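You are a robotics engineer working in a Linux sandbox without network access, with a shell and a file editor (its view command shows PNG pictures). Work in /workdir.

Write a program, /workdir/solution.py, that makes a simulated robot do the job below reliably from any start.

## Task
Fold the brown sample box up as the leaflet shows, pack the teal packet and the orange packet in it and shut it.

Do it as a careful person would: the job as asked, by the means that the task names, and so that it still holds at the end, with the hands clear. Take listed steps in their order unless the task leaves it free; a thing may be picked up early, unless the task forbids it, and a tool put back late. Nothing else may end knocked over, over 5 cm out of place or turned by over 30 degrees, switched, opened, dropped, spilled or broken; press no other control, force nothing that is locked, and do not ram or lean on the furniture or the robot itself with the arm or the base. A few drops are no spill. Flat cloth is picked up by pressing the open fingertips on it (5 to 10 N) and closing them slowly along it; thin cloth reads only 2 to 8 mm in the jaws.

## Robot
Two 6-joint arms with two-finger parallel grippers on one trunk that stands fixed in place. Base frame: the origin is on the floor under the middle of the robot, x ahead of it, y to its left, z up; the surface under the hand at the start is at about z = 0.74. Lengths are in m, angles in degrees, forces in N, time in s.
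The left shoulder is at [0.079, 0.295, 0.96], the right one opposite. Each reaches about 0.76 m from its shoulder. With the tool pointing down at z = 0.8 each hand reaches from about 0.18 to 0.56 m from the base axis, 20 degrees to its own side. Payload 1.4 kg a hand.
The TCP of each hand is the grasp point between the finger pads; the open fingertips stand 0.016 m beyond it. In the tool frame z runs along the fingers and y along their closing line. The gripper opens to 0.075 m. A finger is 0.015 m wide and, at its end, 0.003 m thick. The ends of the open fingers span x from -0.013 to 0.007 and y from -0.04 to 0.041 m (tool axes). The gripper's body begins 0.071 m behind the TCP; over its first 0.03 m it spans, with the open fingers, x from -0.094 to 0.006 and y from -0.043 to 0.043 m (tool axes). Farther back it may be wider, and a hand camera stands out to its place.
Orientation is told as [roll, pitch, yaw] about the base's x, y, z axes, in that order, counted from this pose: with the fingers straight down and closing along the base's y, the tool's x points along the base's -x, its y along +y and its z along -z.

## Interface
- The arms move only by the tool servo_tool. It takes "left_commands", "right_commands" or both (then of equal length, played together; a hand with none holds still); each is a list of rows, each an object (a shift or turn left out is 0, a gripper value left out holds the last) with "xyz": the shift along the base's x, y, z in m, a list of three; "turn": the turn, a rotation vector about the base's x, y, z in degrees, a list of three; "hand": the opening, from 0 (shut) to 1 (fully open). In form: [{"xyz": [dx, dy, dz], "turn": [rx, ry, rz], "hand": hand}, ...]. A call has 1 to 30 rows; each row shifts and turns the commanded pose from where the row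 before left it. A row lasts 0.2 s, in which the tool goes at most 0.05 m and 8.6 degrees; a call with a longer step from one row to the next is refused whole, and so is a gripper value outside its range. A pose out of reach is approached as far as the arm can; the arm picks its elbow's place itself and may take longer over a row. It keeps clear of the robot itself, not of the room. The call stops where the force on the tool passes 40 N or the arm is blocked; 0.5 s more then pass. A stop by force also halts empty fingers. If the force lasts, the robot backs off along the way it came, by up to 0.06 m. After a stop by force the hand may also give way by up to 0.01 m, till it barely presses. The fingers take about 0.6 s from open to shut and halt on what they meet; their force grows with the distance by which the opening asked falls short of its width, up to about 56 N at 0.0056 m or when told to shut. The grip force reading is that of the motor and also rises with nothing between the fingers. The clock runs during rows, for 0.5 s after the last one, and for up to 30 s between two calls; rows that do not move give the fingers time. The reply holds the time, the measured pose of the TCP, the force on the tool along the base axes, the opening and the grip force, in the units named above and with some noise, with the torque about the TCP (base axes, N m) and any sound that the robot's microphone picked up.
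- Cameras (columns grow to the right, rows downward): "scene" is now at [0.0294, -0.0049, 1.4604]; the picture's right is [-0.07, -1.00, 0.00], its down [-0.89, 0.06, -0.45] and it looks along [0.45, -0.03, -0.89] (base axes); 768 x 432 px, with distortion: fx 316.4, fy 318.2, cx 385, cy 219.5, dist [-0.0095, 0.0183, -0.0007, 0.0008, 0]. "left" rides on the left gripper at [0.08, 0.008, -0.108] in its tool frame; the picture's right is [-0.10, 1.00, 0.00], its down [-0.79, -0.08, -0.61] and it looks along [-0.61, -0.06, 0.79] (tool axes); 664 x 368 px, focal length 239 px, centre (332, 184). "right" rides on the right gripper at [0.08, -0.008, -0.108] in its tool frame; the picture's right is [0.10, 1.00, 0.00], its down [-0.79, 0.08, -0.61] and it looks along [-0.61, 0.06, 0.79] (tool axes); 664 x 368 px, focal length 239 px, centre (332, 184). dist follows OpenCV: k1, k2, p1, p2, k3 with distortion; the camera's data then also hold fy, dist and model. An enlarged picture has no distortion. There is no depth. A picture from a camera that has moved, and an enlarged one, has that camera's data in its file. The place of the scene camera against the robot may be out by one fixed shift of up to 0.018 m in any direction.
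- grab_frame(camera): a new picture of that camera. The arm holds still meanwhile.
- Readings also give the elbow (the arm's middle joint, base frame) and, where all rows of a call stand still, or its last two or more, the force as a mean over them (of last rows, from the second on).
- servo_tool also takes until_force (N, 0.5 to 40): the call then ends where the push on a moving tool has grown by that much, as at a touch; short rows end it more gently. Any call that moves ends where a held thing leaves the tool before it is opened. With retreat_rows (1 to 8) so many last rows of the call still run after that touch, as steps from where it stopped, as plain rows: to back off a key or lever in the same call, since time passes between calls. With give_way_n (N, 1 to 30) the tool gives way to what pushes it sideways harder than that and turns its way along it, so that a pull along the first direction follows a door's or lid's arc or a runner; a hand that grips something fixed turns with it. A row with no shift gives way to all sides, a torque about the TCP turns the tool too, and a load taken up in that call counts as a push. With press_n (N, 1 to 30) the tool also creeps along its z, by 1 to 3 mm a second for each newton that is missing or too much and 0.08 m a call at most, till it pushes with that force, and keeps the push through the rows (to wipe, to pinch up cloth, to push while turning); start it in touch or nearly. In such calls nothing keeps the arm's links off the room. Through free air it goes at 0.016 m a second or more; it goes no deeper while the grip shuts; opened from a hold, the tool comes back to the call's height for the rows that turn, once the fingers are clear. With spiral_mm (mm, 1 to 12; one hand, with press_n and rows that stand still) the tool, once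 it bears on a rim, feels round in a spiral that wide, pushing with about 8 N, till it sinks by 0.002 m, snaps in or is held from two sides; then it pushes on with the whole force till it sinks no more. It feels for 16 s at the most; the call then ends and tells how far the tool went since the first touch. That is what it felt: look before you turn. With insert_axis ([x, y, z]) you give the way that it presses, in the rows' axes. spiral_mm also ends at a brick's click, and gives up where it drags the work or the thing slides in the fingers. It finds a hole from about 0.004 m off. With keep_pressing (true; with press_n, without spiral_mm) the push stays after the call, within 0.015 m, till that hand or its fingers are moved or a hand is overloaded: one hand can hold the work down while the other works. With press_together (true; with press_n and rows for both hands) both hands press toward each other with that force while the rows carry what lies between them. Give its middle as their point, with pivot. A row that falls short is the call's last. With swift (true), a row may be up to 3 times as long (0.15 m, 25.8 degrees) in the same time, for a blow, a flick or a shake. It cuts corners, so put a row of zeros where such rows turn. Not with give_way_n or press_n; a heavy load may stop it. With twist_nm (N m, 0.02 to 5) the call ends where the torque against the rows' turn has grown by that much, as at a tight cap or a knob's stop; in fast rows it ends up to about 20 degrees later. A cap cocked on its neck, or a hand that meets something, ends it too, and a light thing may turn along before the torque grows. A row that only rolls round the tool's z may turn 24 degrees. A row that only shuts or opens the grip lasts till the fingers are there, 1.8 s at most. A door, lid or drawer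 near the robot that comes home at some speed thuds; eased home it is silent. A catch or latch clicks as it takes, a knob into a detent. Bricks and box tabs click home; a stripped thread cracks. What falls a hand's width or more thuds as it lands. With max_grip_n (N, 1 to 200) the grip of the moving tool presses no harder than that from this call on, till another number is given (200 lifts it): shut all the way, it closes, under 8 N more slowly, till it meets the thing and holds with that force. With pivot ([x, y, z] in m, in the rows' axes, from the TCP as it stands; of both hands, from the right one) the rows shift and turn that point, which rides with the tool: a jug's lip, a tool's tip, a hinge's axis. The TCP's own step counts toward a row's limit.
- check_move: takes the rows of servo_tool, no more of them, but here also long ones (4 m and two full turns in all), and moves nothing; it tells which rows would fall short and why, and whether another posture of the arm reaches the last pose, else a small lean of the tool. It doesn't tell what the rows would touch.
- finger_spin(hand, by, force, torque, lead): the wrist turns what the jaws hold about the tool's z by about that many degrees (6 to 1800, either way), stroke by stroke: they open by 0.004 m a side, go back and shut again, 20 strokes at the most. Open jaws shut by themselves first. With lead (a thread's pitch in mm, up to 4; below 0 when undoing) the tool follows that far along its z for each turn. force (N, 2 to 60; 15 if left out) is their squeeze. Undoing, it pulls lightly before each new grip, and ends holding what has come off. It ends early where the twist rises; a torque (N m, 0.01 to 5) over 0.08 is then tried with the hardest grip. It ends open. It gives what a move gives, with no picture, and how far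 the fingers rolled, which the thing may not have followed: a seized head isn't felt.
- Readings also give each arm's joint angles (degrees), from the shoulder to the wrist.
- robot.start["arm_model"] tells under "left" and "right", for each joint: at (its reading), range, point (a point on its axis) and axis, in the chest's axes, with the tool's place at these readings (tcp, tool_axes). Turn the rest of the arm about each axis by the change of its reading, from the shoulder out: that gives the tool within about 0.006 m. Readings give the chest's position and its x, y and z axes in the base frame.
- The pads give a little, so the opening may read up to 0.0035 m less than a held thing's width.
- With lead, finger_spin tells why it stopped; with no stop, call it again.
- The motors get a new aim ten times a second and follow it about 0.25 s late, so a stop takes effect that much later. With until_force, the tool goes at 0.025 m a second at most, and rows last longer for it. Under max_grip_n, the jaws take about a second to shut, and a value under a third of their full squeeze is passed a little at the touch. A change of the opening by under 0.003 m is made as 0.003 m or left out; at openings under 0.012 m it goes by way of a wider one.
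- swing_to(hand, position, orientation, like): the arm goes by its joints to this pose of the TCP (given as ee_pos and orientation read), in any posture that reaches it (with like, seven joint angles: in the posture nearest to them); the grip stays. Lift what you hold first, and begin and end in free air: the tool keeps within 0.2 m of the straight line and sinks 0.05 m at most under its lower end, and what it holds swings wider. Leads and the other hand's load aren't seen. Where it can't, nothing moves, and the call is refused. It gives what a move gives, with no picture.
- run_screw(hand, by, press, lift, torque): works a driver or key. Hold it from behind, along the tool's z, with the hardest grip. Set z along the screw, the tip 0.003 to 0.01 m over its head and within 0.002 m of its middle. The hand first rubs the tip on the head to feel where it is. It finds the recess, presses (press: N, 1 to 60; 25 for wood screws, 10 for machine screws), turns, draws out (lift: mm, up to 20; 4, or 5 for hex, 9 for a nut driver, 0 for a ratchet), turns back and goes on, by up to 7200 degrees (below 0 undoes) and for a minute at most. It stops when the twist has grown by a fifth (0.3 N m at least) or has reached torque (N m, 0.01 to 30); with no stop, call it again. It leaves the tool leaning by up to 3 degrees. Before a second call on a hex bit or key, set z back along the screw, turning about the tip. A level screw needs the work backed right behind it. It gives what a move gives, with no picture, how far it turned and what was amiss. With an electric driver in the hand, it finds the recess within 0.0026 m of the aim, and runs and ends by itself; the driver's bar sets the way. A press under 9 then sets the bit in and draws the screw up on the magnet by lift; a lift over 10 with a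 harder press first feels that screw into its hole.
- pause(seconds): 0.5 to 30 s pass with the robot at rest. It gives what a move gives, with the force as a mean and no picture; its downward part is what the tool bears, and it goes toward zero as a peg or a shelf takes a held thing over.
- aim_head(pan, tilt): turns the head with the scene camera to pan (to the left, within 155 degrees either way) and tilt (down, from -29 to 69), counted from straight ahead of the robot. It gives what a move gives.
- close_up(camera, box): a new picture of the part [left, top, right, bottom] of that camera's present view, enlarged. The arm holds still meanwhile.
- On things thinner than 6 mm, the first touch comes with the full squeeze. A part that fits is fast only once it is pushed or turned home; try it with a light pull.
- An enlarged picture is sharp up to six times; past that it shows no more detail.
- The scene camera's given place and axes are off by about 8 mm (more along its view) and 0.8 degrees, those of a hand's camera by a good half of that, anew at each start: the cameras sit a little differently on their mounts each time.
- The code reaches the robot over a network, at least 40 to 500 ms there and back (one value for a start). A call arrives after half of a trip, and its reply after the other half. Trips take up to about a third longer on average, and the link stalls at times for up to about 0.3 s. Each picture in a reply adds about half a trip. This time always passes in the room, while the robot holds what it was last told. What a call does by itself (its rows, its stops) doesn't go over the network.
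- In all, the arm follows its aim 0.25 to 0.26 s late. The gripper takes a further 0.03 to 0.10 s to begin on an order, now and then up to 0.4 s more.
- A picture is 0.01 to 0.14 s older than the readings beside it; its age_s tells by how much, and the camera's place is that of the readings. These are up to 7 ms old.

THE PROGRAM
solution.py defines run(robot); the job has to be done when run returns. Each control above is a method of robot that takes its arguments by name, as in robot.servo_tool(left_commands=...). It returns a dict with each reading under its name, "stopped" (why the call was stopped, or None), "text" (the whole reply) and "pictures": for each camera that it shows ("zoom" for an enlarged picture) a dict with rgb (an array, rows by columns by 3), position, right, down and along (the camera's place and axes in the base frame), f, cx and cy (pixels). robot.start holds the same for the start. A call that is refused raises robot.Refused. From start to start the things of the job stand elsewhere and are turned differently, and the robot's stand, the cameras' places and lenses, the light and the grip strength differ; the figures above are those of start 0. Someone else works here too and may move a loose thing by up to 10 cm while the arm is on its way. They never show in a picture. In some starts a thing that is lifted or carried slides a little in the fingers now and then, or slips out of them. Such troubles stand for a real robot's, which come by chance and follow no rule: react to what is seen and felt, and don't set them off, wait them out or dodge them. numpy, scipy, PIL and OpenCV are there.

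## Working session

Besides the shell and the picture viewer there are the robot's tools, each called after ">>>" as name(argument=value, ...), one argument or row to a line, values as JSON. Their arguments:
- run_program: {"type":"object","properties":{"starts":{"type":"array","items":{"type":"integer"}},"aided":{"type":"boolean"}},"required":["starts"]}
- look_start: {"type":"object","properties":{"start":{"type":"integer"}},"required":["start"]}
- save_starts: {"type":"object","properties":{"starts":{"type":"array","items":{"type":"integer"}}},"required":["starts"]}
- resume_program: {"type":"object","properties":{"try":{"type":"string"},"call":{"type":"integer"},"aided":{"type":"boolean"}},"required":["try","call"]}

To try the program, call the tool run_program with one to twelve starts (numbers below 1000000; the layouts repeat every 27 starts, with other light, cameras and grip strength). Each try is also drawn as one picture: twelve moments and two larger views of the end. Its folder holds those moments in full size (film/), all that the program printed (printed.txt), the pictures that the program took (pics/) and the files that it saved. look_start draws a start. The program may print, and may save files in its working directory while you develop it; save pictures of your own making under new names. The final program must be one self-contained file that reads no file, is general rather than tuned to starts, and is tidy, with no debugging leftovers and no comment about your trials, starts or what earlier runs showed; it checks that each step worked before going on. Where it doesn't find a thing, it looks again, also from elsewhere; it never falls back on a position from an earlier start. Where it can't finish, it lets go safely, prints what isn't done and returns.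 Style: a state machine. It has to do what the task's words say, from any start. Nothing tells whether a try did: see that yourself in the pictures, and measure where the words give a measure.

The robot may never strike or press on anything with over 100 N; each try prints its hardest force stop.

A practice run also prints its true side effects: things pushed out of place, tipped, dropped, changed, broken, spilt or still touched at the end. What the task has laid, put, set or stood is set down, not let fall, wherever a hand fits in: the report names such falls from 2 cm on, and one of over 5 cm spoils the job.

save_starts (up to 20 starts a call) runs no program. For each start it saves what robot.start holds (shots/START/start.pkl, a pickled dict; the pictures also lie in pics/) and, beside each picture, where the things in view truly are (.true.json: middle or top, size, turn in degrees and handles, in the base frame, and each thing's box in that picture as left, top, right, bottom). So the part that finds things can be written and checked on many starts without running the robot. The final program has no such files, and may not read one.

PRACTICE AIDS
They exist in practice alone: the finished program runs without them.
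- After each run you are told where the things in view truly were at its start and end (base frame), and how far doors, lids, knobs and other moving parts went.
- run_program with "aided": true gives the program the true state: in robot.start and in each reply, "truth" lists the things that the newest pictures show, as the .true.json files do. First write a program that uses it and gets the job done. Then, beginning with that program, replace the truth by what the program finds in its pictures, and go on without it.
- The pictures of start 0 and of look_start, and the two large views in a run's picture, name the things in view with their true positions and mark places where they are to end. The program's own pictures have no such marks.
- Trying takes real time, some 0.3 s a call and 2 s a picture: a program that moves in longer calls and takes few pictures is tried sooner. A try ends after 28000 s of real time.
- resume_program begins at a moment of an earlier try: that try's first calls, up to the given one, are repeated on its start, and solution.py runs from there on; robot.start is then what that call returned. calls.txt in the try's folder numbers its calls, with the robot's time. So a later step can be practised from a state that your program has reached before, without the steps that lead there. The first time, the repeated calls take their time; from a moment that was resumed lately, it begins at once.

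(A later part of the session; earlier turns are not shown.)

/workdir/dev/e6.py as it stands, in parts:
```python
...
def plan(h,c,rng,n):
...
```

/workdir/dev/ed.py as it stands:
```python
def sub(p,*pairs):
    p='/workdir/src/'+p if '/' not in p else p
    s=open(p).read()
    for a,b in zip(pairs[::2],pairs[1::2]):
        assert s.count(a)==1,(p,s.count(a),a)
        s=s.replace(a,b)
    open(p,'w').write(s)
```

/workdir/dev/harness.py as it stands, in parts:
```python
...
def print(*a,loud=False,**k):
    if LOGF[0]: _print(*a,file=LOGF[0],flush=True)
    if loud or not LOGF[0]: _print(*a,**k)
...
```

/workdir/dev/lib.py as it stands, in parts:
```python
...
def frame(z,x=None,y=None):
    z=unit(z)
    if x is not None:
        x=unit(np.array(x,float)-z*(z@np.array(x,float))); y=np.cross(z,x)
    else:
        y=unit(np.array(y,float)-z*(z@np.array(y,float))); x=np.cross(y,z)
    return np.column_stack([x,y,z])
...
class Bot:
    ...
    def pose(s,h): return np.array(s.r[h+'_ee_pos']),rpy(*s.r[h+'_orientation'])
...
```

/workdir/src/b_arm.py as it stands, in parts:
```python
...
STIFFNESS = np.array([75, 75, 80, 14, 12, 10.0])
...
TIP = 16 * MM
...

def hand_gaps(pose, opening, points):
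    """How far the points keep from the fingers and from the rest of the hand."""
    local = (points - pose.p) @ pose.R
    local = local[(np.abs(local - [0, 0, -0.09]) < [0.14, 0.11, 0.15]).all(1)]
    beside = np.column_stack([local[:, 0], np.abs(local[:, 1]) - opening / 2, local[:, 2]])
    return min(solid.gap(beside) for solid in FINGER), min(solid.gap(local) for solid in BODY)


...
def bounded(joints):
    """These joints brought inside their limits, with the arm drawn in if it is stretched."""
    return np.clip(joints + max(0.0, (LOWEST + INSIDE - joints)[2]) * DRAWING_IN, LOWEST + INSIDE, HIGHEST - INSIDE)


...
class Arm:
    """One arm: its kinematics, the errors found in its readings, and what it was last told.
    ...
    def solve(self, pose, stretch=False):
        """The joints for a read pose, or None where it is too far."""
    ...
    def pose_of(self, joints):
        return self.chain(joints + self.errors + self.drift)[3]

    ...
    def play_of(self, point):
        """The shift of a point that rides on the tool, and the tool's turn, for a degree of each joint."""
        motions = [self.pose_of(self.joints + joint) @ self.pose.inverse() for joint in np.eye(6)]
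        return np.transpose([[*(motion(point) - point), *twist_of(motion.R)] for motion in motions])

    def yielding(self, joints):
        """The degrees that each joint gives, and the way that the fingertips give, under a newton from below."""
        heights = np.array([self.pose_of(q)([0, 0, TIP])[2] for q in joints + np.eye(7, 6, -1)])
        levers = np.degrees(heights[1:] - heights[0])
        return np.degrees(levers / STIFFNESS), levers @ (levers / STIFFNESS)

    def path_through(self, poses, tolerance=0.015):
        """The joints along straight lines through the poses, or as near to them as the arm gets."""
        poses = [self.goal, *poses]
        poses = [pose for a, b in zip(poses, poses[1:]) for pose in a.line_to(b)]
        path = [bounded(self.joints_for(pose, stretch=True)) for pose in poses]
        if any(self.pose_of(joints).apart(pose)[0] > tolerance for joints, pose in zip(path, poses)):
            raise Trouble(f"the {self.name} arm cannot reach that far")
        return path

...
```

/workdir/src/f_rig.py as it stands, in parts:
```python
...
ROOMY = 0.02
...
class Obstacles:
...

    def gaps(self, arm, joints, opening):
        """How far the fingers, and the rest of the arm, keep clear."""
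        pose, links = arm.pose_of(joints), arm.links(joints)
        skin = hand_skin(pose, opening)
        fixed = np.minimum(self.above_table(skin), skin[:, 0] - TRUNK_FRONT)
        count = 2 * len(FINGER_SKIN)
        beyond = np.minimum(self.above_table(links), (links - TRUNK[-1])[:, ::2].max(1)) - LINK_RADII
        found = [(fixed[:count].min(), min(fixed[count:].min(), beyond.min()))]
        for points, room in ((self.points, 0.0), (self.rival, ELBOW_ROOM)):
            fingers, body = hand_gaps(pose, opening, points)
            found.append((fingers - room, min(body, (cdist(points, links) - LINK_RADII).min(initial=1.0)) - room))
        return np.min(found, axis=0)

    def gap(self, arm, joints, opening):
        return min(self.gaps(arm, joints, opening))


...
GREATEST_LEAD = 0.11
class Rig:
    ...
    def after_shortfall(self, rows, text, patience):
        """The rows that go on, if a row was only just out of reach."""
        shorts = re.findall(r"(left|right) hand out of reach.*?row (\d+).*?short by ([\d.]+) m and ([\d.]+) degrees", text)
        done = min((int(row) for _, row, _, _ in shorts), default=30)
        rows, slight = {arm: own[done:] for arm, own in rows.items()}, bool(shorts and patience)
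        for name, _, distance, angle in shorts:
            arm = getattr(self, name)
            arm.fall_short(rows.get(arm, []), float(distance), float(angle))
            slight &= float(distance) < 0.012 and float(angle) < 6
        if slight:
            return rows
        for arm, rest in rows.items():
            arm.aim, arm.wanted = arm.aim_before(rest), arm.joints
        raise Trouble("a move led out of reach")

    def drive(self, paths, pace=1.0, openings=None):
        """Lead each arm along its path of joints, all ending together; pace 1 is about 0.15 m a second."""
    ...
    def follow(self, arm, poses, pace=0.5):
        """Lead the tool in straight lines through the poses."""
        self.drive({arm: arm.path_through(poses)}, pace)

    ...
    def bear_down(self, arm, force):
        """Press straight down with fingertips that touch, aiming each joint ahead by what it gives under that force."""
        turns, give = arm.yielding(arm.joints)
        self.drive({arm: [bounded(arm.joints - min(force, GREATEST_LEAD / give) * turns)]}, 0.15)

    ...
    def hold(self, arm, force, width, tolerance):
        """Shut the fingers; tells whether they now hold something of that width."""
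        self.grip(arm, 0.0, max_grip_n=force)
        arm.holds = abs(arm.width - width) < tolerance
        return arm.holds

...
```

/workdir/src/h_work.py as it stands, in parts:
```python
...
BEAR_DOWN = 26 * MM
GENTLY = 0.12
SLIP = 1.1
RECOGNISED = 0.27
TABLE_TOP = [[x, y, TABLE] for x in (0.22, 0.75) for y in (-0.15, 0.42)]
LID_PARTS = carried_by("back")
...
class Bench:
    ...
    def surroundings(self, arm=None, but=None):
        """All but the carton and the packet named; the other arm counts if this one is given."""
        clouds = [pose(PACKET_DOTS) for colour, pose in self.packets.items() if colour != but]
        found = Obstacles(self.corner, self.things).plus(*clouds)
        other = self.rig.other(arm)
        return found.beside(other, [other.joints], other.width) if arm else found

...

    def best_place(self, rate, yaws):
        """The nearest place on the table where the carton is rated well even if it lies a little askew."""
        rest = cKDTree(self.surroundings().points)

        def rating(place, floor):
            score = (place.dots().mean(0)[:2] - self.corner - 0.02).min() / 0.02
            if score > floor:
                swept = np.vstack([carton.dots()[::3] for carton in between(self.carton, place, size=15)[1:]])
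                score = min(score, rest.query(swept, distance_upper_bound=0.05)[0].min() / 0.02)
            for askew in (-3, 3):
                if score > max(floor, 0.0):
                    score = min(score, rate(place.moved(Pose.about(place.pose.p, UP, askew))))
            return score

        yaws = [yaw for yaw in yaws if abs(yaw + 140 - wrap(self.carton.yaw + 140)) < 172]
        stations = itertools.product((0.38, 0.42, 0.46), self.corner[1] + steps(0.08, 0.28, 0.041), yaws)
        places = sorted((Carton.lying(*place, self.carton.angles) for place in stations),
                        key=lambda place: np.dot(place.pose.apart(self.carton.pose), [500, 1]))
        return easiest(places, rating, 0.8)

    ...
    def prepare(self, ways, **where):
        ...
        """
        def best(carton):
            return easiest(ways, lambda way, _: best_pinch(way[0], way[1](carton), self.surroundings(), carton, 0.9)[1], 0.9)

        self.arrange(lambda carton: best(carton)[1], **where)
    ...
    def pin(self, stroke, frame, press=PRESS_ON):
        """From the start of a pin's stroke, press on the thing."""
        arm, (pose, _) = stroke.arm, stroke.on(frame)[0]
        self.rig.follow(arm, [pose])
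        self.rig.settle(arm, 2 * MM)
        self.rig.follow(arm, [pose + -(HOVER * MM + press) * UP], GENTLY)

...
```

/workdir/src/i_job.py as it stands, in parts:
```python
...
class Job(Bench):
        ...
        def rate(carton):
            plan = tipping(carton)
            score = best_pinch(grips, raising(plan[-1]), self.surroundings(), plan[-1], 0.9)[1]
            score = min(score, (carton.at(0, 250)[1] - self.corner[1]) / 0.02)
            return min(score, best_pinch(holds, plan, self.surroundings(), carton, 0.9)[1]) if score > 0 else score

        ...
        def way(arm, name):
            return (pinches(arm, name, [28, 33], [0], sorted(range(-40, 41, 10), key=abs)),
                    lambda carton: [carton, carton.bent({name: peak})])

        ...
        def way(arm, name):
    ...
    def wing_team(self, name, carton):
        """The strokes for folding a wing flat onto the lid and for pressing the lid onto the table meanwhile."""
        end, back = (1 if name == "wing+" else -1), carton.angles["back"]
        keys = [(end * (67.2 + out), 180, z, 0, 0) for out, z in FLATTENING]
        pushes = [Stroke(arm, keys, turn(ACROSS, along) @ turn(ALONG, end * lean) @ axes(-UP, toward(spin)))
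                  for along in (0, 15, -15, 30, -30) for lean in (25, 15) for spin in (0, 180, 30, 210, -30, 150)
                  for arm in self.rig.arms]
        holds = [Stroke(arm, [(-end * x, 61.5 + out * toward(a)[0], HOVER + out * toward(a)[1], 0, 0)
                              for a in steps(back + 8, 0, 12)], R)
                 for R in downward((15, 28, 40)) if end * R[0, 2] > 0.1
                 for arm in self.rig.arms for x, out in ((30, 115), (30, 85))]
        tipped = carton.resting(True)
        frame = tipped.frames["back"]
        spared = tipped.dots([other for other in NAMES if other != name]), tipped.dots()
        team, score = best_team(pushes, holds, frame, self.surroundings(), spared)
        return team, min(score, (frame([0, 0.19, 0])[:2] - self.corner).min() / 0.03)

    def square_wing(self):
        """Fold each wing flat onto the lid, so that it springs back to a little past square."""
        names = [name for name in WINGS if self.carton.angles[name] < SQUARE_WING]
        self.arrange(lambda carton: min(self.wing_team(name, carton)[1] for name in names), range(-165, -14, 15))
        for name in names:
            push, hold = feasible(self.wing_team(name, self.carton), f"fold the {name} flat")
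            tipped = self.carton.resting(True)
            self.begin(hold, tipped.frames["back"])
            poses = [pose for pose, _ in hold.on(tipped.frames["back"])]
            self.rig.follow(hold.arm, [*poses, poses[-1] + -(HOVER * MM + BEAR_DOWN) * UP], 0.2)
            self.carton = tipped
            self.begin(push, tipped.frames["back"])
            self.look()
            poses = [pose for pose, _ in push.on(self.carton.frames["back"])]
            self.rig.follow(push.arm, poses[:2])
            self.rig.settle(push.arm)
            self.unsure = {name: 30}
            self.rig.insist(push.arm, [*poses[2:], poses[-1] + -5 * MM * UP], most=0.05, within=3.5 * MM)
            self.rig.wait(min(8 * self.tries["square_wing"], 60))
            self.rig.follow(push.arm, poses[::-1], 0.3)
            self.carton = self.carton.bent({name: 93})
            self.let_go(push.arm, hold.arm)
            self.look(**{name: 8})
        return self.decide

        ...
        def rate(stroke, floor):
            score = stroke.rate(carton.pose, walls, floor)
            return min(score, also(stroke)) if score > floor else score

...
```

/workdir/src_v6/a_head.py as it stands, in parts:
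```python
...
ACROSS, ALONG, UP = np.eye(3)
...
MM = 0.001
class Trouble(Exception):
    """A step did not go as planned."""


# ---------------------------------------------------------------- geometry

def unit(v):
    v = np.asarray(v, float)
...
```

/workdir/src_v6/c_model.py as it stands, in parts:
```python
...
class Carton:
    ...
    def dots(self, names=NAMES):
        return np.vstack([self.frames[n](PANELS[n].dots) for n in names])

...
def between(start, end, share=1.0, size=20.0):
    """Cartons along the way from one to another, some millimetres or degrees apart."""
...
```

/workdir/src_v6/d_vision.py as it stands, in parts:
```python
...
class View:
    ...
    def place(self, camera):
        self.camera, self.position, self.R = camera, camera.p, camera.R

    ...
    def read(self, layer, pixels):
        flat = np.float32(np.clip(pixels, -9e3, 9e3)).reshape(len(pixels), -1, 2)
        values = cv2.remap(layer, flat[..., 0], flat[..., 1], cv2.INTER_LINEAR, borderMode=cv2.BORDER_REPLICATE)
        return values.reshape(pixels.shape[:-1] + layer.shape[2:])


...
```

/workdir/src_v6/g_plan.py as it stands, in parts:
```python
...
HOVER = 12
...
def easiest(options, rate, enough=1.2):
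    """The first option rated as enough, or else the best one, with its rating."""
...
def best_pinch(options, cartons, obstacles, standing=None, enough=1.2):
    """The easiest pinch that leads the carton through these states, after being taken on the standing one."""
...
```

```bash
cd /workdir && cat src/d_vision.py src/e_find.py
```

```text
# ---------------------------------------------------------------- seeing

def edge_marks(spacing=7 * MM):
    """Points along the blank's edges: panel, place, direction, outward normal, hinge or -1."""
    marks = []

    def add(index, a, b, inside, hinge=-1, skip=()):
        length = np.linalg.norm(b - a)
        along = (b - a) / length
        out = np.cross(along, UP)
        out *= np.sign(out @ ((a + b) / 2 - inside))
        count = int(round(length / spacing))
        for k in range(count):
            p = a + (b - a) * (k + 0.5) / count
            if not any(child.covers((p + out * MM)[None])[0] for child in skip):
                marks.append((index, p, along, out, hinge))

    for index, (name, panel) in enumerate(PANELS.items()):
        children = [p for p in PANELS.values() if p.parent == name]
        middle = panel.outline.mean(0)
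        for a, b in zip(panel.outline, panel.outline[1:]):
            if name != "base":
                add(index, a, b, middle, skip=children)
        if name != "base":
            add(index, panel.outline[-1], panel.outline[0], middle, index)
    for slot in SLOTS:
        for a, b in ((slot[0], slot[1]), (slot[2], slot[3])):
            add(0, a, b, (a + b) - slot.mean(0))
    return [np.array(column) for column in zip(*marks)]


MARK_PANEL, MARK_PLACE, MARK_ALONG, MARK_OUT, MARK_HINGE = edge_marks()
MARK_PARENT = np.array([NAMES.index(PANELS[NAMES[i]].parent or "base") for i in MARK_PANEL])
MOVED_BY = np.array([[NAMES[i] in carried_by(name) for name in HINGES] for i in MARK_PANEL])
WORK_MIDDLE, WORK_HALF = (0.46, 0.07), (0.22, 0.32)
CHANCE = 0.17
DRIFT = np.array([0.4, 0.5, 0.8, 0.5, 0.45, 0.55])


def step(x, at, width):
    return 0.5 + 0.5 * np.tanh((x - at) / width)


def tints(rgb, blur=0.8):
    """Log brightness, red over green and green over blue."""
    logs = np.log(cv2.GaussianBlur(np.float32(rgb), (0, 0), blur) + 4.0)
    return np.dstack([logs.mean(2), logs[..., 0] - logs[..., 1], logs[..., 1] - logs[..., 2]])


def grey_of(pixels, guess):
    """The tint that the grey ones among these pixels have, or the guess where there are too few of them."""
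    if len(pixels) < 300:
        return np.array(guess)
    pixels = pixels[(pixels[:, 0] > np.percentile(pixels[:, 0], 90) - 0.9) & (pixels[:, 0] < 5.45), 1:]
    grey = np.array(guess)
    for reach in (0.22, 0.16, 0.12):
        near = pixels[np.linalg.norm(pixels - grey, axis=1) < reach]
        if len(near) < 0.08 * len(pixels):
            return np.array(guess)
        grey = np.median(near, axis=0)
    return grey


class View:
    """A picture with its camera, whose axes are the picture's right, down and along."""

    def __init__(self, picture, grey=(0.0, 0.05)):
        self.rgb = np.asarray(picture["rgb"])
        given = np.column_stack([picture["right"], picture["down"], picture["along"]])
        self.place(Pose(picture["position"], Rotation.from_matrix(given).as_matrix()))
        self.f = np.array([picture["f"], picture.get("fy", picture["f"])], float)
        self.middle = np.array([picture["cx"], picture["cy"]], float) - 0.5
        self.size = np.array(self.rgb.shape[1::-1])
        if "dist" in picture:
            K = np.array([[self.f[0], 0, self.middle[0]], [0, self.f[1], self.middle[1]], [0, 0, 1]])
            self.rgb = cv2.undistort(self.rgb, K, np.array(picture["dist"], float))
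        tint = tints(self.rgb)
        grid = np.mgrid[:self.size[0]:4, :self.size[1]:4].reshape(2, -1).T
        on_table = (np.abs(self.onto(grid, TABLE)[:, :2] - WORK_MIDDLE) < WORK_HALF).all(1) & (self.rays(grid)[:, 2] < 0)
        self.grey = grey_of(tint[grid[on_table, 1], grid[on_table, 0]], grey)
        self.tint = tint - np.float32([0, *self.grey])
        red, yellow = cv2.GaussianBlur(self.tint[..., 1:], (0, 0), 0.8).transpose(2, 0, 1)
        self.card = np.float32(step(yellow, 0.2, 0.07) * step(red, 0.06, 0.05) * (1 - step(red, 0.6, 0.08)))
        self.layers = np.dstack([self.tint, self.card])
        self.screen = np.full(self.card.shape, 9.0, np.float32)
        self.play = np.zeros((6, 6))

    def place(self, camera):
        self.camera, self.position, self.R = camera, camera.p, camera.R

    def sway(self, drift):
        """Move the camera from its place by the play that it has with this drift of its arm's joints."""
        motion = self.play @ drift
        self.position, self.R = self.camera.p + motion[:3], twist(motion[3:]) @ self.camera.R

    def hide_behind(self, bodies):
        """Note what these convex bodies, each a set of points, cover."""
        seen = [self.project(body) for body in bodies]
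        seen = [(pixels[depth > 0.01], depth[depth > 0.01].min()) for pixels, depth in seen if (depth > 0.01).sum() > 3]
        for pixels, depth in sorted(seen, key=lambda pair: -pair[1]):
            cv2.fillConvexPoly(self.screen, cv2.convexHull(np.int32(pixels)), float(depth))
        self.screen = cv2.erode(self.screen, np.ones((7, 7)))

    def project(self, points):
        local = (np.atleast_2d(points) - self.position) @ self.R
        depth = np.maximum(local[:, 2], 1e-3)
        return self.middle + self.f * local[:, :2] / depth[:, None], local[:, 2]

    def rays(self, pixels):
        pixels = np.atleast_2d(pixels)
        return np.column_stack([(pixels - self.middle) / self.f, np.ones(len(pixels))]) @ self.R.T

    def onto(self, pixels, height):
        rays = self.rays(pixels)
        return self.position + rays * ((height - self.position[2]) / rays[:, 2])[:, None]

    def shows(self, pixels, rim=3):
        return ((pixels > rim) & (pixels < self.size - 1 - rim)).all(-1)

    def read(self, layer, pixels):
        flat = np.float32(np.clip(pixels, -9e3, 9e3)).reshape(len(pixels), -1, 2)
        values = cv2.remap(layer, flat[..., 0], flat[..., 1], cv2.INTER_LINEAR, borderMode=cv2.BORDER_REPLICATE)
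        return values.reshape(pixels.shape[:-1] + layer.shape[2:])


def first_hits(frames, eye, rays, skip=None, rim=0.0):
    """How far along each ray (1 = its full length) it first meets a panel."""
    nearest = np.full(len(rays), np.inf)
    for index, name in enumerate(NAMES):
        frame = frames[name]
        start, way = (eye - frame.p) @ frame.R, rays @ frame.R
        reach = -start[2] / np.where(np.abs(way[:, 2]) < 1e-9, 1e-9, way[:, 2])
        hit = (reach > 0) & PANELS[name].covers(start + way * reach[:, None], rim)
        if skip is not None:
            hit &= (skip != index).all(0)
        nearest = np.where(hit, np.minimum(nearest, reach), nearest)
    return nearest


class Outline:
    """The edges of a carton that a view should show, with how each should look."""

    def __init__(self, carton, view, wanted=None):
        frames = carton.frames
        R = np.array([frames[n].R for n in NAMES])[MARK_PANEL]
        shift = np.array([frames[n].p for n in NAMES])[MARK_PANEL]
        place = np.einsum("nij,nj->ni", R, MARK_PLACE) + shift
        bend = np.array([0.0] + [carton.angles[n] for n in HINGES])[MARK_PANEL]
        crease = MARK_HINGE >= 0
        pixels, depth = view.project(place)
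        keep = view.shows(pixels) & (depth > 0.03) & (depth < view.read(view.screen, pixels))
        keep &= ~crease | (bend > 25)
        if wanted is not None:
            keep &= wanted
        ids = np.flatnonzero(keep)
        skip = np.array([MARK_PANEL[ids], np.where(crease[ids], MARK_PARENT[ids], -1)])
        lifted = place[ids] - view.position
        ids = ids[first_hits(frames, view.position, lifted, skip, 1.2 * MM) > 1 - 2.5 * MM / depth[ids]]

        R, place, pixels, crease = R[ids], place[ids], pixels[ids], crease[ids]
        along, out = np.einsum("nij,nj->ni", R, MARK_ALONG[ids]), np.einsum("nij,nj->ni", R, MARK_OUT[ids])
        sight = view.position - place
        face = R[:, :, 2] * np.sign((R[:, :, 2] * sight).sum(1))[:, None]
        tangent = view.project(place + along * MM)[0] - pixels
        scale = view.f[0] * MM / depth[ids]
        self.length = np.linalg.norm(tangent, axis=1)
        tangent /= self.length[:, None] + 1e-9
        normal = tangent[:, ::-1] * [1, -1]

        def across(offset):
            return ((view.project(place + offset)[0] - pixels) * normal).sum(1)

        normal *= np.where(across(out * MM) < 0, -1, 1)[:, None]
        near, far = across(face * HALF), across(-face * HALF)
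        beyond = view.rays(pixels + normal * (np.maximum(4 * scale, 3))[:, None])
        self.free = np.isinf(first_hits(frames, view.position, beyond, rim=MM))
        self.inner = np.where(crease & self.free, 1.5 * scale, near)
        self.outer = np.where(crease, self.inner, np.maximum(near, far))
        self.weight = np.where(crease & ~self.free, 0.4, 1.0) * np.minimum(self.length / scale * 1.5, 1)
        self.ids, self.place, self.pixels, self.depth = ids, place, pixels, depth[ids]
        self.tangent, self.normal, self.scale = tangent, normal, scale

    def likeness(self, view, offsets):
        """How much (0 to 1) the picture looks like each edge, when shifted across itself by the offsets."""
        def strip(shift):
            across = (offsets[None] + shift[:, None])[..., None, None] * self.normal[:, None, None]
            sideways = np.array([-1.0, -0.5, 0.0, 0.5, 1.0])[:, None] * (self.tangent * np.minimum(
                2.5 * self.length, 6)[:, None])[:, None, None]
            return view.read(view.layers, self.pixels[:, None, None] + across + sideways).mean(2)

        def contrast(a, b):
            change = np.linalg.norm((a - b)[..., :3] * [1, 1.5, 1.5], axis=-1)
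            return change ** 2 / (change ** 2 + 0.2 ** 2)

        inside, outside = strip(self.inner - 3), strip(self.outer + 3)
        edge = (contrast(strip(self.inner - 1), strip(self.inner + 1))
                + contrast(strip(self.outer - 1), strip(self.outer + 1))) / 2
        card = np.maximum(inside[..., 3], 0.15)
        return card * np.where(self.free[:, None], (0.15 + 0.85 * edge) * (1 - 0.85 * outside[..., 3]),
                               edge * (0.5 + 0.5 * outside[..., 3]))

    def pull(self, view, reach):
        """For each edge the shift (pixels) to its likeliest place within about reach, and the trust in it."""
        count = int(np.ceil(2.5 * reach / 0.75))
        offsets = np.arange(-count, count + 1) * 0.75
        like = self.likeness(view, offsets)
        shown = view.shows(self.pixels[:, None] + offsets[None, :, None] * self.normal[:, None])
        odds = like ** 3 * shown * np.exp(-0.5 * (offsets / reach) ** 2)
        total = odds.sum(1) + 1e-9
        shift = odds @ offsets / total
        spread = odds @ offsets ** 2 / total - shift ** 2
        return shift, self.weight * total / (total + 0.1) * reach ** 2 / (reach ** 2 + spread)

    def slopes(self, view):
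        """Pixels across each edge per metre that its point moves in the room."""
        local = (self.place - view.position) @ view.R
        g = self.normal * view.f / self.depth[:, None]
        return np.column_stack([g, -(g * local[:, :2]).sum(1) / self.depth]) @ view.R.T


def agreement(carton, views, names=NAMES, slack=1.5):
    """The mean likeness of the edges that should show, and their number."""
    wanted = np.isin(MARK_PANEL, [NAMES.index(n) for n in names])
    total = count = 0.0
    for view in views:
        outline = Outline(carton, view, wanted)
        if len(outline.ids):
            like = outline.likeness(view, np.linspace(-slack, slack, 1 + 2 * int(np.ceil(slack)))).max(1)
            total += like @ outline.weight
            count += outline.weight.sum()
    return total / (count + 1e-6), count


def evidence(carton, views, **options):
    """How much more the carton's edges look like edges than they would by chance."""
    match, count = agreement(carton, views, **options)
    return (match - CHANCE) * count


class Fit:
    """A carton whose edges are fitted to views, coarsely first, with the drift of each view's arm.

    doubt gives the standard error of the first guess: "shift" (m) and "turn" (degrees) along the
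    room's axes, degrees under a crease's name, and "drift" as a share of the usual one.
    """

    def __init__(self, first, views, doubt, reaches=(8, 6, 4, 3, 2, 1.5, 1.5)):
        sigma = np.concatenate([np.broadcast_to(doubt.get("shift", 0.0), 3),
                                np.radians(np.broadcast_to(doubt.get("turn", 0.0), 3)),
                                np.radians([doubt.get(n, 0.0) for n in HINGES]),
                                np.tile(DRIFT * doubt.get("drift", 0.0), len(views))]) + 1e-7
        own, state = 6 + len(HINGES), np.zeros(len(sigma))
        self.carton, self.views, self.drifts = first, views, np.zeros((len(views), 6))
        for reach in reaches:
            H, g = np.diag(sigma ** -2.0), -state / sigma ** 2
            for k, view in enumerate(self.swayed()):
                outline = Outline(self.carton, view)
                if len(outline.ids):
                    shift, trust = outline.pull(view, reach)
                    J, used = self.slopes(outline, view), np.r_[:own, own + 6 * k:own + 6 * k + 6]
                    weight = trust / (2.0 + 0.3 * reach ** 2)
                    H[np.ix_(used, used)] += J.T @ (J * weight[:, None])
                    g[used] += J.T @ (shift * weight)
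            state = state + np.linalg.solve(H, g)
            self.carton = Carton(Pose(first.pose.p + state[:3], twist(state[3:6]) @ first.pose.R),
                                 {n: first.angles[n] + np.degrees(a) for n, a in zip(HINGES, state[6:])})
            self.drifts = state[own:].reshape(-1, 6)
        self.covariance = np.linalg.inv(H)
        self.match, self.count = agreement(self.carton, self.swayed())
        self.evidence = (self.match - CHANCE) * self.count

    def swayed(self):
        for view, drift in zip(self.views, self.drifts):
            view.sway(drift)
        return self.views

    def slopes(self, outline, view):
        """Pixels across each edge for a change of the carton's pose, of each crease and of the camera's drift."""
        slope = outline.slopes(view)
        creases = [(np.cross(axis, outline.place - pivot) * slope).sum(1) for pivot, axis in map(self.carton.hinge, HINGES)]
        return np.hstack([slope, np.cross(outline.place - self.carton.pose.p, slope),
                          np.transpose(creases) * MOVED_BY[outline.ids],
                          -np.hstack([slope, np.cross(outline.place - view.position, slope)]) @ view.play])


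# ---------------------------------------------------------------- finding things

CELL = 4 * MM
MAP_X, MAP_Y = np.arange(0.0, 1.1, CELL), np.arange(-0.6, 0.7, CELL)
MAP = np.dstack([*np.meshgrid(MAP_X, MAP_Y, indexing="ij"), np.full((len(MAP_X), len(MAP_Y)), TABLE)])
PACKET = np.array([48, 75, 18]) * MM
PACKET_CORNERS = np.array(list(itertools.product((-0.5, 0.5), repeat=3))) * PACKET
PACKET_DOTS = np.array(list(itertools.product(*(steps(-h, h, 10 * MM) for h in PACKET / 2))))
COLOURS = ("teal", "orange")


def from_above(view, layer):
    """A layer of the view drawn on the map of the table's plane, and where the view shows that plane."""
    pixels = view.project(MAP.reshape(-1, 3))[0].reshape(*MAP.shape[:2], 2)
    return view.read(layer, pixels), view.shows(pixels) & (view.read(view.screen, pixels) > 5)


def brown_places(carton, view, turns, reach=2.0):
    """For each of these turns of the carton, how well and where within reach it covers the brown of the view best."""
    card, shown = from_above(view, view.card)
    margin, found = 90, []
    padded = cv2.copyMakeBorder(np.float32((card - 0.5) * shown), *[margin] * 4, cv2.BORDER_CONSTANT)
    near = np.linalg.norm((MAP - carton.pose.p)[..., :2], axis=2) < reach
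    for angle in turns:
        turned = carton.moved(Pose.about(carton.pose.p, UP, angle))
        shape = np.zeros((2 * margin + 1,) * 2, np.float32)
        for name in NAMES:
            shadow = view.onto(view.project(turned.corners([name]))[0], TABLE) - carton.pose.p
            cv2.fillPoly(shape, [np.int32(np.round(shadow[:, 1::-1] / CELL + margin))], 1.0)
        match = cv2.matchTemplate(padded, 2 * shape - cv2.dilate(shape, np.ones((11, 11))), cv2.TM_CCORR)
        cell = np.unravel_index(np.where(near, match, -np.inf).argmax(), match.shape)
        found.append((match[cell], turned.moved(Pose((MAP[cell] - carton.pose.p) * [1, 1, 0]))))
    return [place for _, place in sorted(found, key=lambda pair: -pair[0])]


def brown_guesses(carton, view):
    """Where in the whole view the carton may lie, one guess for each way round."""
    places = brown_places(carton, view, range(0, 360, 4))
    return [places[0], next(place for place in places if place.pose.apart(places[0].pose)[1] > 90)]


def scanned(carton, views, name, doubt):
    """The carton with this crease at the angle that the views bear out best.

    The narrow top of the front wall is taken to be bent as much as the inner wall.
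    """
    names = set(NAMES) - set(carried_by("top") if name == "front" and "inner" in doubt else [])

    def bent(angle):
        return carton.bent(dict.fromkeys(["top", name] if name == "inner" else [name], angle))

    def rate(angle):
        shown = evidence(bent(angle), views, names=names, slack=2.5)
        return shown - min(0.7 * ((angle - carton.angles[name]) / doubt[name]) ** 2, 3.0)

    return bent(max(range(-14, 132, 3), key=rate))


def measured(expected, views, doubt):
    """The best fit of a carton that is expected so; the first view is that of the scene camera."""
    doubt = {"shift": (0.015, 0.015, 0), "turn": (0, 0, 6), "drift": 1.0, **doubt}
    creases = [name for name in HINGES if doubt.get(name, 0) > 4]

    def fit_from(guess):
        fit = Fit(Fit(guess, views[:1], doubt, (14, 9, 6, 4)).carton, views, doubt, (10, 7, 4, 3))
        guess = Carton(fit.carton.pose, expected.angles)
        for name in creases:
            guess = scanned(guess, views, name, doubt)
        return Fit(guess, views, {**doubt, **dict.fromkeys(creases, 4)}, (7, 5, 3, 2, 1.5, 1.5))

    def better(fit, guess):
        return max(fit, fit_from(guess), key=lambda fit: fit.evidence)

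    best = fit_from(expected)
    brown = brown_places(best.carton, views[0], range(-60, 61, 4), 0.14)[0]
    if np.dot(brown.pose.apart(best.carton.pose), [100, 0.1]) > 1:
        best = better(best, brown)
    if np.dot(expected.pose.apart(best.carton.pose), [100, 0.1]) > 3:
        best = better(best, Carton(best.carton.pose, expected.angles))
    return best


def table_corner(view, carton):
    """The x of the table's front edge and the y of its right edge, from where its light top ends."""
    light = from_above(view, view.tint[..., 0])[0]
    middle = carton.at(0, 0)

    def edge(strip, places, low, high):
        rise = np.percentile(strip[4:] - strip[:-4], 60, axis=1)
        rise = np.where((places[2:-2] > low) & (places[2:-2] < high), np.maximum(rise, 0), 0)
        near = np.abs(np.arange(len(rise)) - rise.argmax()) < 5
        return np.average(places[2:-2][near], weights=rise[near] ** 2 + 1e-9)

    right = edge(light[(MAP_X > 0.32) & (MAP_X < 0.5)].T, MAP_Y, middle[1] - 0.45, middle[1])
    front = edge(light[:, (MAP_Y > right) & (MAP_Y < 0.3)], MAP_X, 0.1, middle[0])
    return front, right


def other_things(view, corner, known):
    """Points on all that stands on the table besides the known bodies, taken as half as tall as it looks long."""
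    tint, shown = from_above(view, view.tint)
    light = np.uint8(np.clip(tint[..., 0] * 45, 0, 255))
    odd = np.abs(np.float32(light) - cv2.medianBlur(light, 31)) > 0.33 * 45
    odd |= np.linalg.norm(tint[..., 1:], axis=2) > 0.3
    covered = np.zeros(odd.shape, np.uint8)
    for body in known:
        flat = view.onto(view.project(body)[0], TABLE)
        cv2.fillConvexPoly(covered, cv2.convexHull(np.int32((flat - MAP[0, 0])[:, 1::-1] / CELL)), 1)
    odd &= shown & (cv2.dilate(covered, np.ones((9, 9))) == 0)
    odd &= (MAP[..., 0] > corner[0] + 0.03) & (MAP[..., 1] > corner[1] + 0.02)
    odd = cv2.morphologyEx(np.uint8(odd), cv2.MORPH_CLOSE, np.ones((9, 9)))
    points = [np.zeros((0, 3))]
    for contour in cv2.findContours(odd, cv2.RETR_EXTERNAL, cv2.CHAIN_APPROX_NONE)[0]:
        rim = MAP[contour[::3, 0, 1], contour[::3, 0, 0]]
        if cv2.contourArea(contour) > 20:
            away = np.linalg.norm((rim - view.position)[:, :2], axis=1)
            height = np.clip(np.ptp(rim[:, 0]) * (view.position[2] - TABLE) / away.min() / 2, 0.04, 0.35)
            points += [rim[away < away.min() + 0.15] + z * UP for z in steps(0.01, height, 0.025)]
    points = np.vstack(points)
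    return points[points[:, 0] < 0.9]


def packet_mask(view, colour, glare=0):
    """Where the view shows that colour, which glare (0 to 2) makes paler."""
    red, yellow = view.tint[..., 1], view.tint[..., 2]
    if colour == "teal":
        mask = (red < -0.4 + 0.11 * glare) & (np.abs(yellow) < 0.2 + 0.05 * glare)
    else:
        mask = (red > 0.47 - 0.07 * glare) & (yellow > 0.4 - 0.17 * glare)
    return cv2.medianBlur(np.uint8(mask & (view.screen > 5)), 3)


def boxed_at(view, colour, carton):
    """The middle, on the carton's base, of what shows of a packet between its walls, or None."""
    pixels = np.argwhere(packet_mask(view, colour))[:, ::-1]
    top = view.onto(pixels, TABLE + 2 * HALF + PACKET[2])
    local = carton.pose.inverse()(top)
    inside = (np.abs(local[:, :2]) < [68 * MM, 58 * MM]).all(1)
    sight = view.position - top[inside]
    area = (view.project(top[inside])[1] ** 3 / sight[:, 2]).sum() / view.f.prod()
    return local[inside].mean(0) if area > 0.4 * PACKET[0] * PACKET[1] else None


def rims_of(view, colour):
    """The outlines of the patches that are partly of that colour, allowing for more or less glare on the rest."""
    masks = [cv2.morphologyEx(packet_mask(view, colour, glare), cv2.MORPH_CLOSE, np.ones((5, 5))) for glare in range(3)]
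    for mask in masks:
        for contour in cv2.findContours(mask, cv2.RETR_EXTERNAL, cv2.CHAIN_APPROX_NONE)[0]:
            x, y, width, height = cv2.boundingRect(contour)
            if len(contour) > 30 and masks[0][y:y + height, x:x + width].mean() > 0.12:
                yield np.float64(contour[:, 0])


def find_packet(view, colour, floor=TABLE):
    """The pose of a packet that lies flat at that height, from the outline of its colour, or None."""
    ways = np.array([toward(a)[:2] for a in range(0, 360, 10)])
    best = (2.0 * MM, None)
    for rim in rims_of(view, colour):
        flat = view.onto(rim, floor + PACKET[2])
        area = cv2.contourArea(cv2.convexHull(np.float32(flat[:, :2]))) / (PACKET[0] * PACKET[1])
        if not 0.6 < area < 2.2 or not view.shows(rim, 1).all():
            continue
        extent = (rim @ ways.T).max(0) + 0.5
        scale = view.project(flat.mean(0))[1][0] / view.f[0]

        def lying(x):
            return Pose([x[0], x[1], floor + PACKET[2] / 2], turn(UP, x[2]))

        def misfit(x):
            return ((view.project(lying(x)(PACKET_CORNERS))[0] @ ways.T).max(0) - extent) * scale - x[3]

        for yaw in (0, 60, 120):
            fit = least_squares(misfit, [*flat.mean(0)[:2], yaw, 0], x_scale=[MM, MM, 1, MM], loss="soft_l1", f_scale=MM)
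            error = np.abs(fit.fun).mean() + max(0.0, abs(fit.x[3]) - 2 * MM - scale) / 2
            if error < best[0]:
                best = (error, lying(fit.x))
    return best[1]
```

```bash
cd /workdir && cat dev/ed.py; python3 - <<'E'
import sys;sys.path.insert(0,'dev')
from ed import sub
sub('b_arm.py',
'''def hand_gaps(pose, opening, points):
    """How far the points keep from the fingers and from the rest of the hand."""
    local = (points - pose.p) @ pose.R
    local = local[(np.abs(local - [0, 0, -0.09]) < [0.14, 0.11, 0.15]).all(1)]
    beside = np.column_stack([local[:, 0], np.abs(local[:, 1]) - opening / 2, local[:, 2]])
''','''def hand_gaps(pose, opening, points, filled):
    """How far the points keep from the fingers, with or without the space between them, and from the rest of the hand."""
    local = (points - pose.p) @ pose.R
    local = local[(np.abs(local - [0, 0, -0.09]) < [0.14, 0.11, 0.15]).all(1)]
    outward = np.abs(local[:, 1]) - opening / 2
    beside = np.column_stack([local[:, 0], np.maximum(outward, MM) if filled else outward, local[:, 2]])
''',
'''    def path_through(self''','''    def depth_for(self, force):
        """How far under fingertips that stick to what they touch the arm has to aim, to push with that force."""
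        levers = np.degrees(self.play_of(self.pose([0, 0, TIP]))[:3])
        return force / np.linalg.norm(np.linalg.solve(levers / STIFFNESS @ levers.T, UP))

    def path_through(self''')
sub('f_rig.py',
'''    def gaps(self, arm, joints, opening):''','''    def gaps(self, arm, joints, opening, filled=False):''',
'''hand_gaps(pose, opening, points)''','''hand_gaps(pose, opening, points, filled)''',
'''        return min(self.gaps(arm, joints, opening))''','''        return min(self.gaps(arm, joints, opening, filled=True))''',
'''        raise Trouble("a move led out of reach")''','''        raise Shortfall("a move led out of reach")''',
'''        self.drive({arm: [bounded(arm.joints - min(force, GREATEST_LEAD / give) * turns)]}, 0.15)''',
'''        with suppress(Shortfall):
            self.drive({arm: [bounded(arm.joints - min(force, GREATEST_LEAD / give) * turns)]}, 0.15)''')
sub('a_head.py','''    """A step did not go as planned."""
''','''    """A step did not go as planned."""


class Shortfall(Trouble):
    """An arm has gone only as far as it reaches."""
''')
sub('h_work.py',
'''        self.rig.follow(arm, [pose + -(HOVER * MM + press) * UP], GENTLY)''',
'''        self.rig.follow(arm, [pose + -(HOVER * MM + min(press, arm.depth_for(FIRM))) * UP], GENTLY)''',
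'''GENTLY = 0.12
''','''FIRM = 24
GENTLY = 0.12
''',
'''    def best_place(self, rate, yaws):
        """The nearest place on the table where the carton is rated well even if it lies a little askew."""
        rest = cKDTree(self.surroundings().points)

        def rating(place, floor):
            score = (place.dots().mean(0)[:2] - self.corner - 0.02).min() / 0.02
            if score > floor:
                swept = np.vstack([carton.dots()[::3] for carton in between(self.carton, place, size=15)[1:]])
                score = min(score, rest.query(swept, distance_upper_bound=0.05)[0].min() / 0.02)
''','''    def room(self, cartons):
        """A rating of how far the carton, in each of these states, keeps from the other things."""
        swept = np.vstack([carton.dots()[::3] for carton in cartons])
        return cKDTree(self.surroundings().points).query(swept, distance_upper_bound=0.05)[0].min() / ROOMY

    def best_place(self, rate, yaws):
        """The nearest place on the table where the carton is rated well even if it lies a little askew."""
        def rating(place, floor):
            score = (place.dots().mean(0)[:2] - self.corner - 0.02).min() / 0.02
            if score > floor:
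                score = min(score, self.room(between(self.carton, place, size=15)[1:]))
''',
'''        def best(carton):
            return easiest(ways, lambda way, _: best_pinch(way[0], way[1](carton), self.surroundings(), carton, 0.9)[1], 0.9)
''','''        def rate(options, plan, carton):
            score = best_pinch(options, plan, self.surroundings(), carton, 0.9)[1]
            return min(score, max(CRAMPED, self.room(plan[1:]))) if score > CRAMPED else score

        def best(carton):
            return easiest(ways, lambda way, _: rate(way[0], way[1](carton), carton), 0.9)
''',
'''SLIP = 1.1
''','''SLIP = 1.1
CRAMPED = 0.3
''')
sub('i_job.py',
'''        return team, min(score, (frame([0, 0.19, 0])[:2] - self.corner).min() / 0.03)''',
'''        return team, min(score, (frame([0, 0.19, 0])[:2] - self.corner).min() / 0.03, max(CRAMPED, self.room([tipped])))''',
'''            self.rig.follow(hold.arm, [*poses, poses[-1] + -(HOVER * MM + BEAR_DOWN) * UP], 0.2)
''','''            self.rig.follow(hold.arm, poses, 0.2)
            self.press_down(hold.arm, BEAR_DOWN)
''')
sub('h_work.py',
'''        self.rig.follow(arm, [pose + -(HOVER * MM + min(press, arm.depth_for(FIRM))) * UP], GENTLY)''',
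'''        self.press_down(arm, press)

    def press_down(self, arm, depth):
        """Aim fingertips that hover over a thing so far under its top, or less where the arm is stiff."""
        self.rig.follow(arm, [arm.goal + -(HOVER * MM + min(depth, arm.depth_for(FIRM))) * UP], GENTLY)''')
E
cat > /tmp/c3.py <<'E'
exec(open('/workdir/dev/off.py').read())
a=Arm('right',st0)
for q in ([18,44,96,40,-1,39],[60,10,150,20,0,0],[40,5,145,30,20,0],[20,60,50,50,0,0],[0,30,120,30,30,0],[30,20,135,25,-20,0]):
    a.joints=np.array(q,float);a.pose=a.pose_of(a.joints);print(q,a.pose.p.round(2),round(a.depth_for(24)*1e3,1),round(24*a.yielding(a.joints)[1]*1e3,1))
E
python3 /tmp/c3.py
```

```text
def sub(p,*pairs):
    p='/workdir/src/'+p if '/' not in p else p
    s=open(p).read()
    for a,b in zip(pairs[::2],pairs[1::2]):
        assert s.count(a)==1,(p,s.count(a),a)
        s=s.replace(a,b)
    open(p,'w').write(s)
[18, 44, 96, 40, -1, 39] [ 0.41 -0.16  0.76] 45.1 51.2
[60, 10, 150, 20, 0, 0] [ 0.14 -0.16  0.77] 12.5 12.5
[40, 5, 145, 30, 20, 0] [ 0.16 -0.14  0.81] 16.0 24.6
[20, 60, 50, 50, 0, 0] [ 0.57 -0.12  0.82] 74.4 117.3
[0, 30, 120, 30, 30, 0] [ 0.34 -0.22  0.79] 31.7 48.5
[30, 20, 135, 25, -20, 0] [ 0.28 -0.24  0.78] 20.7 28.3
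```

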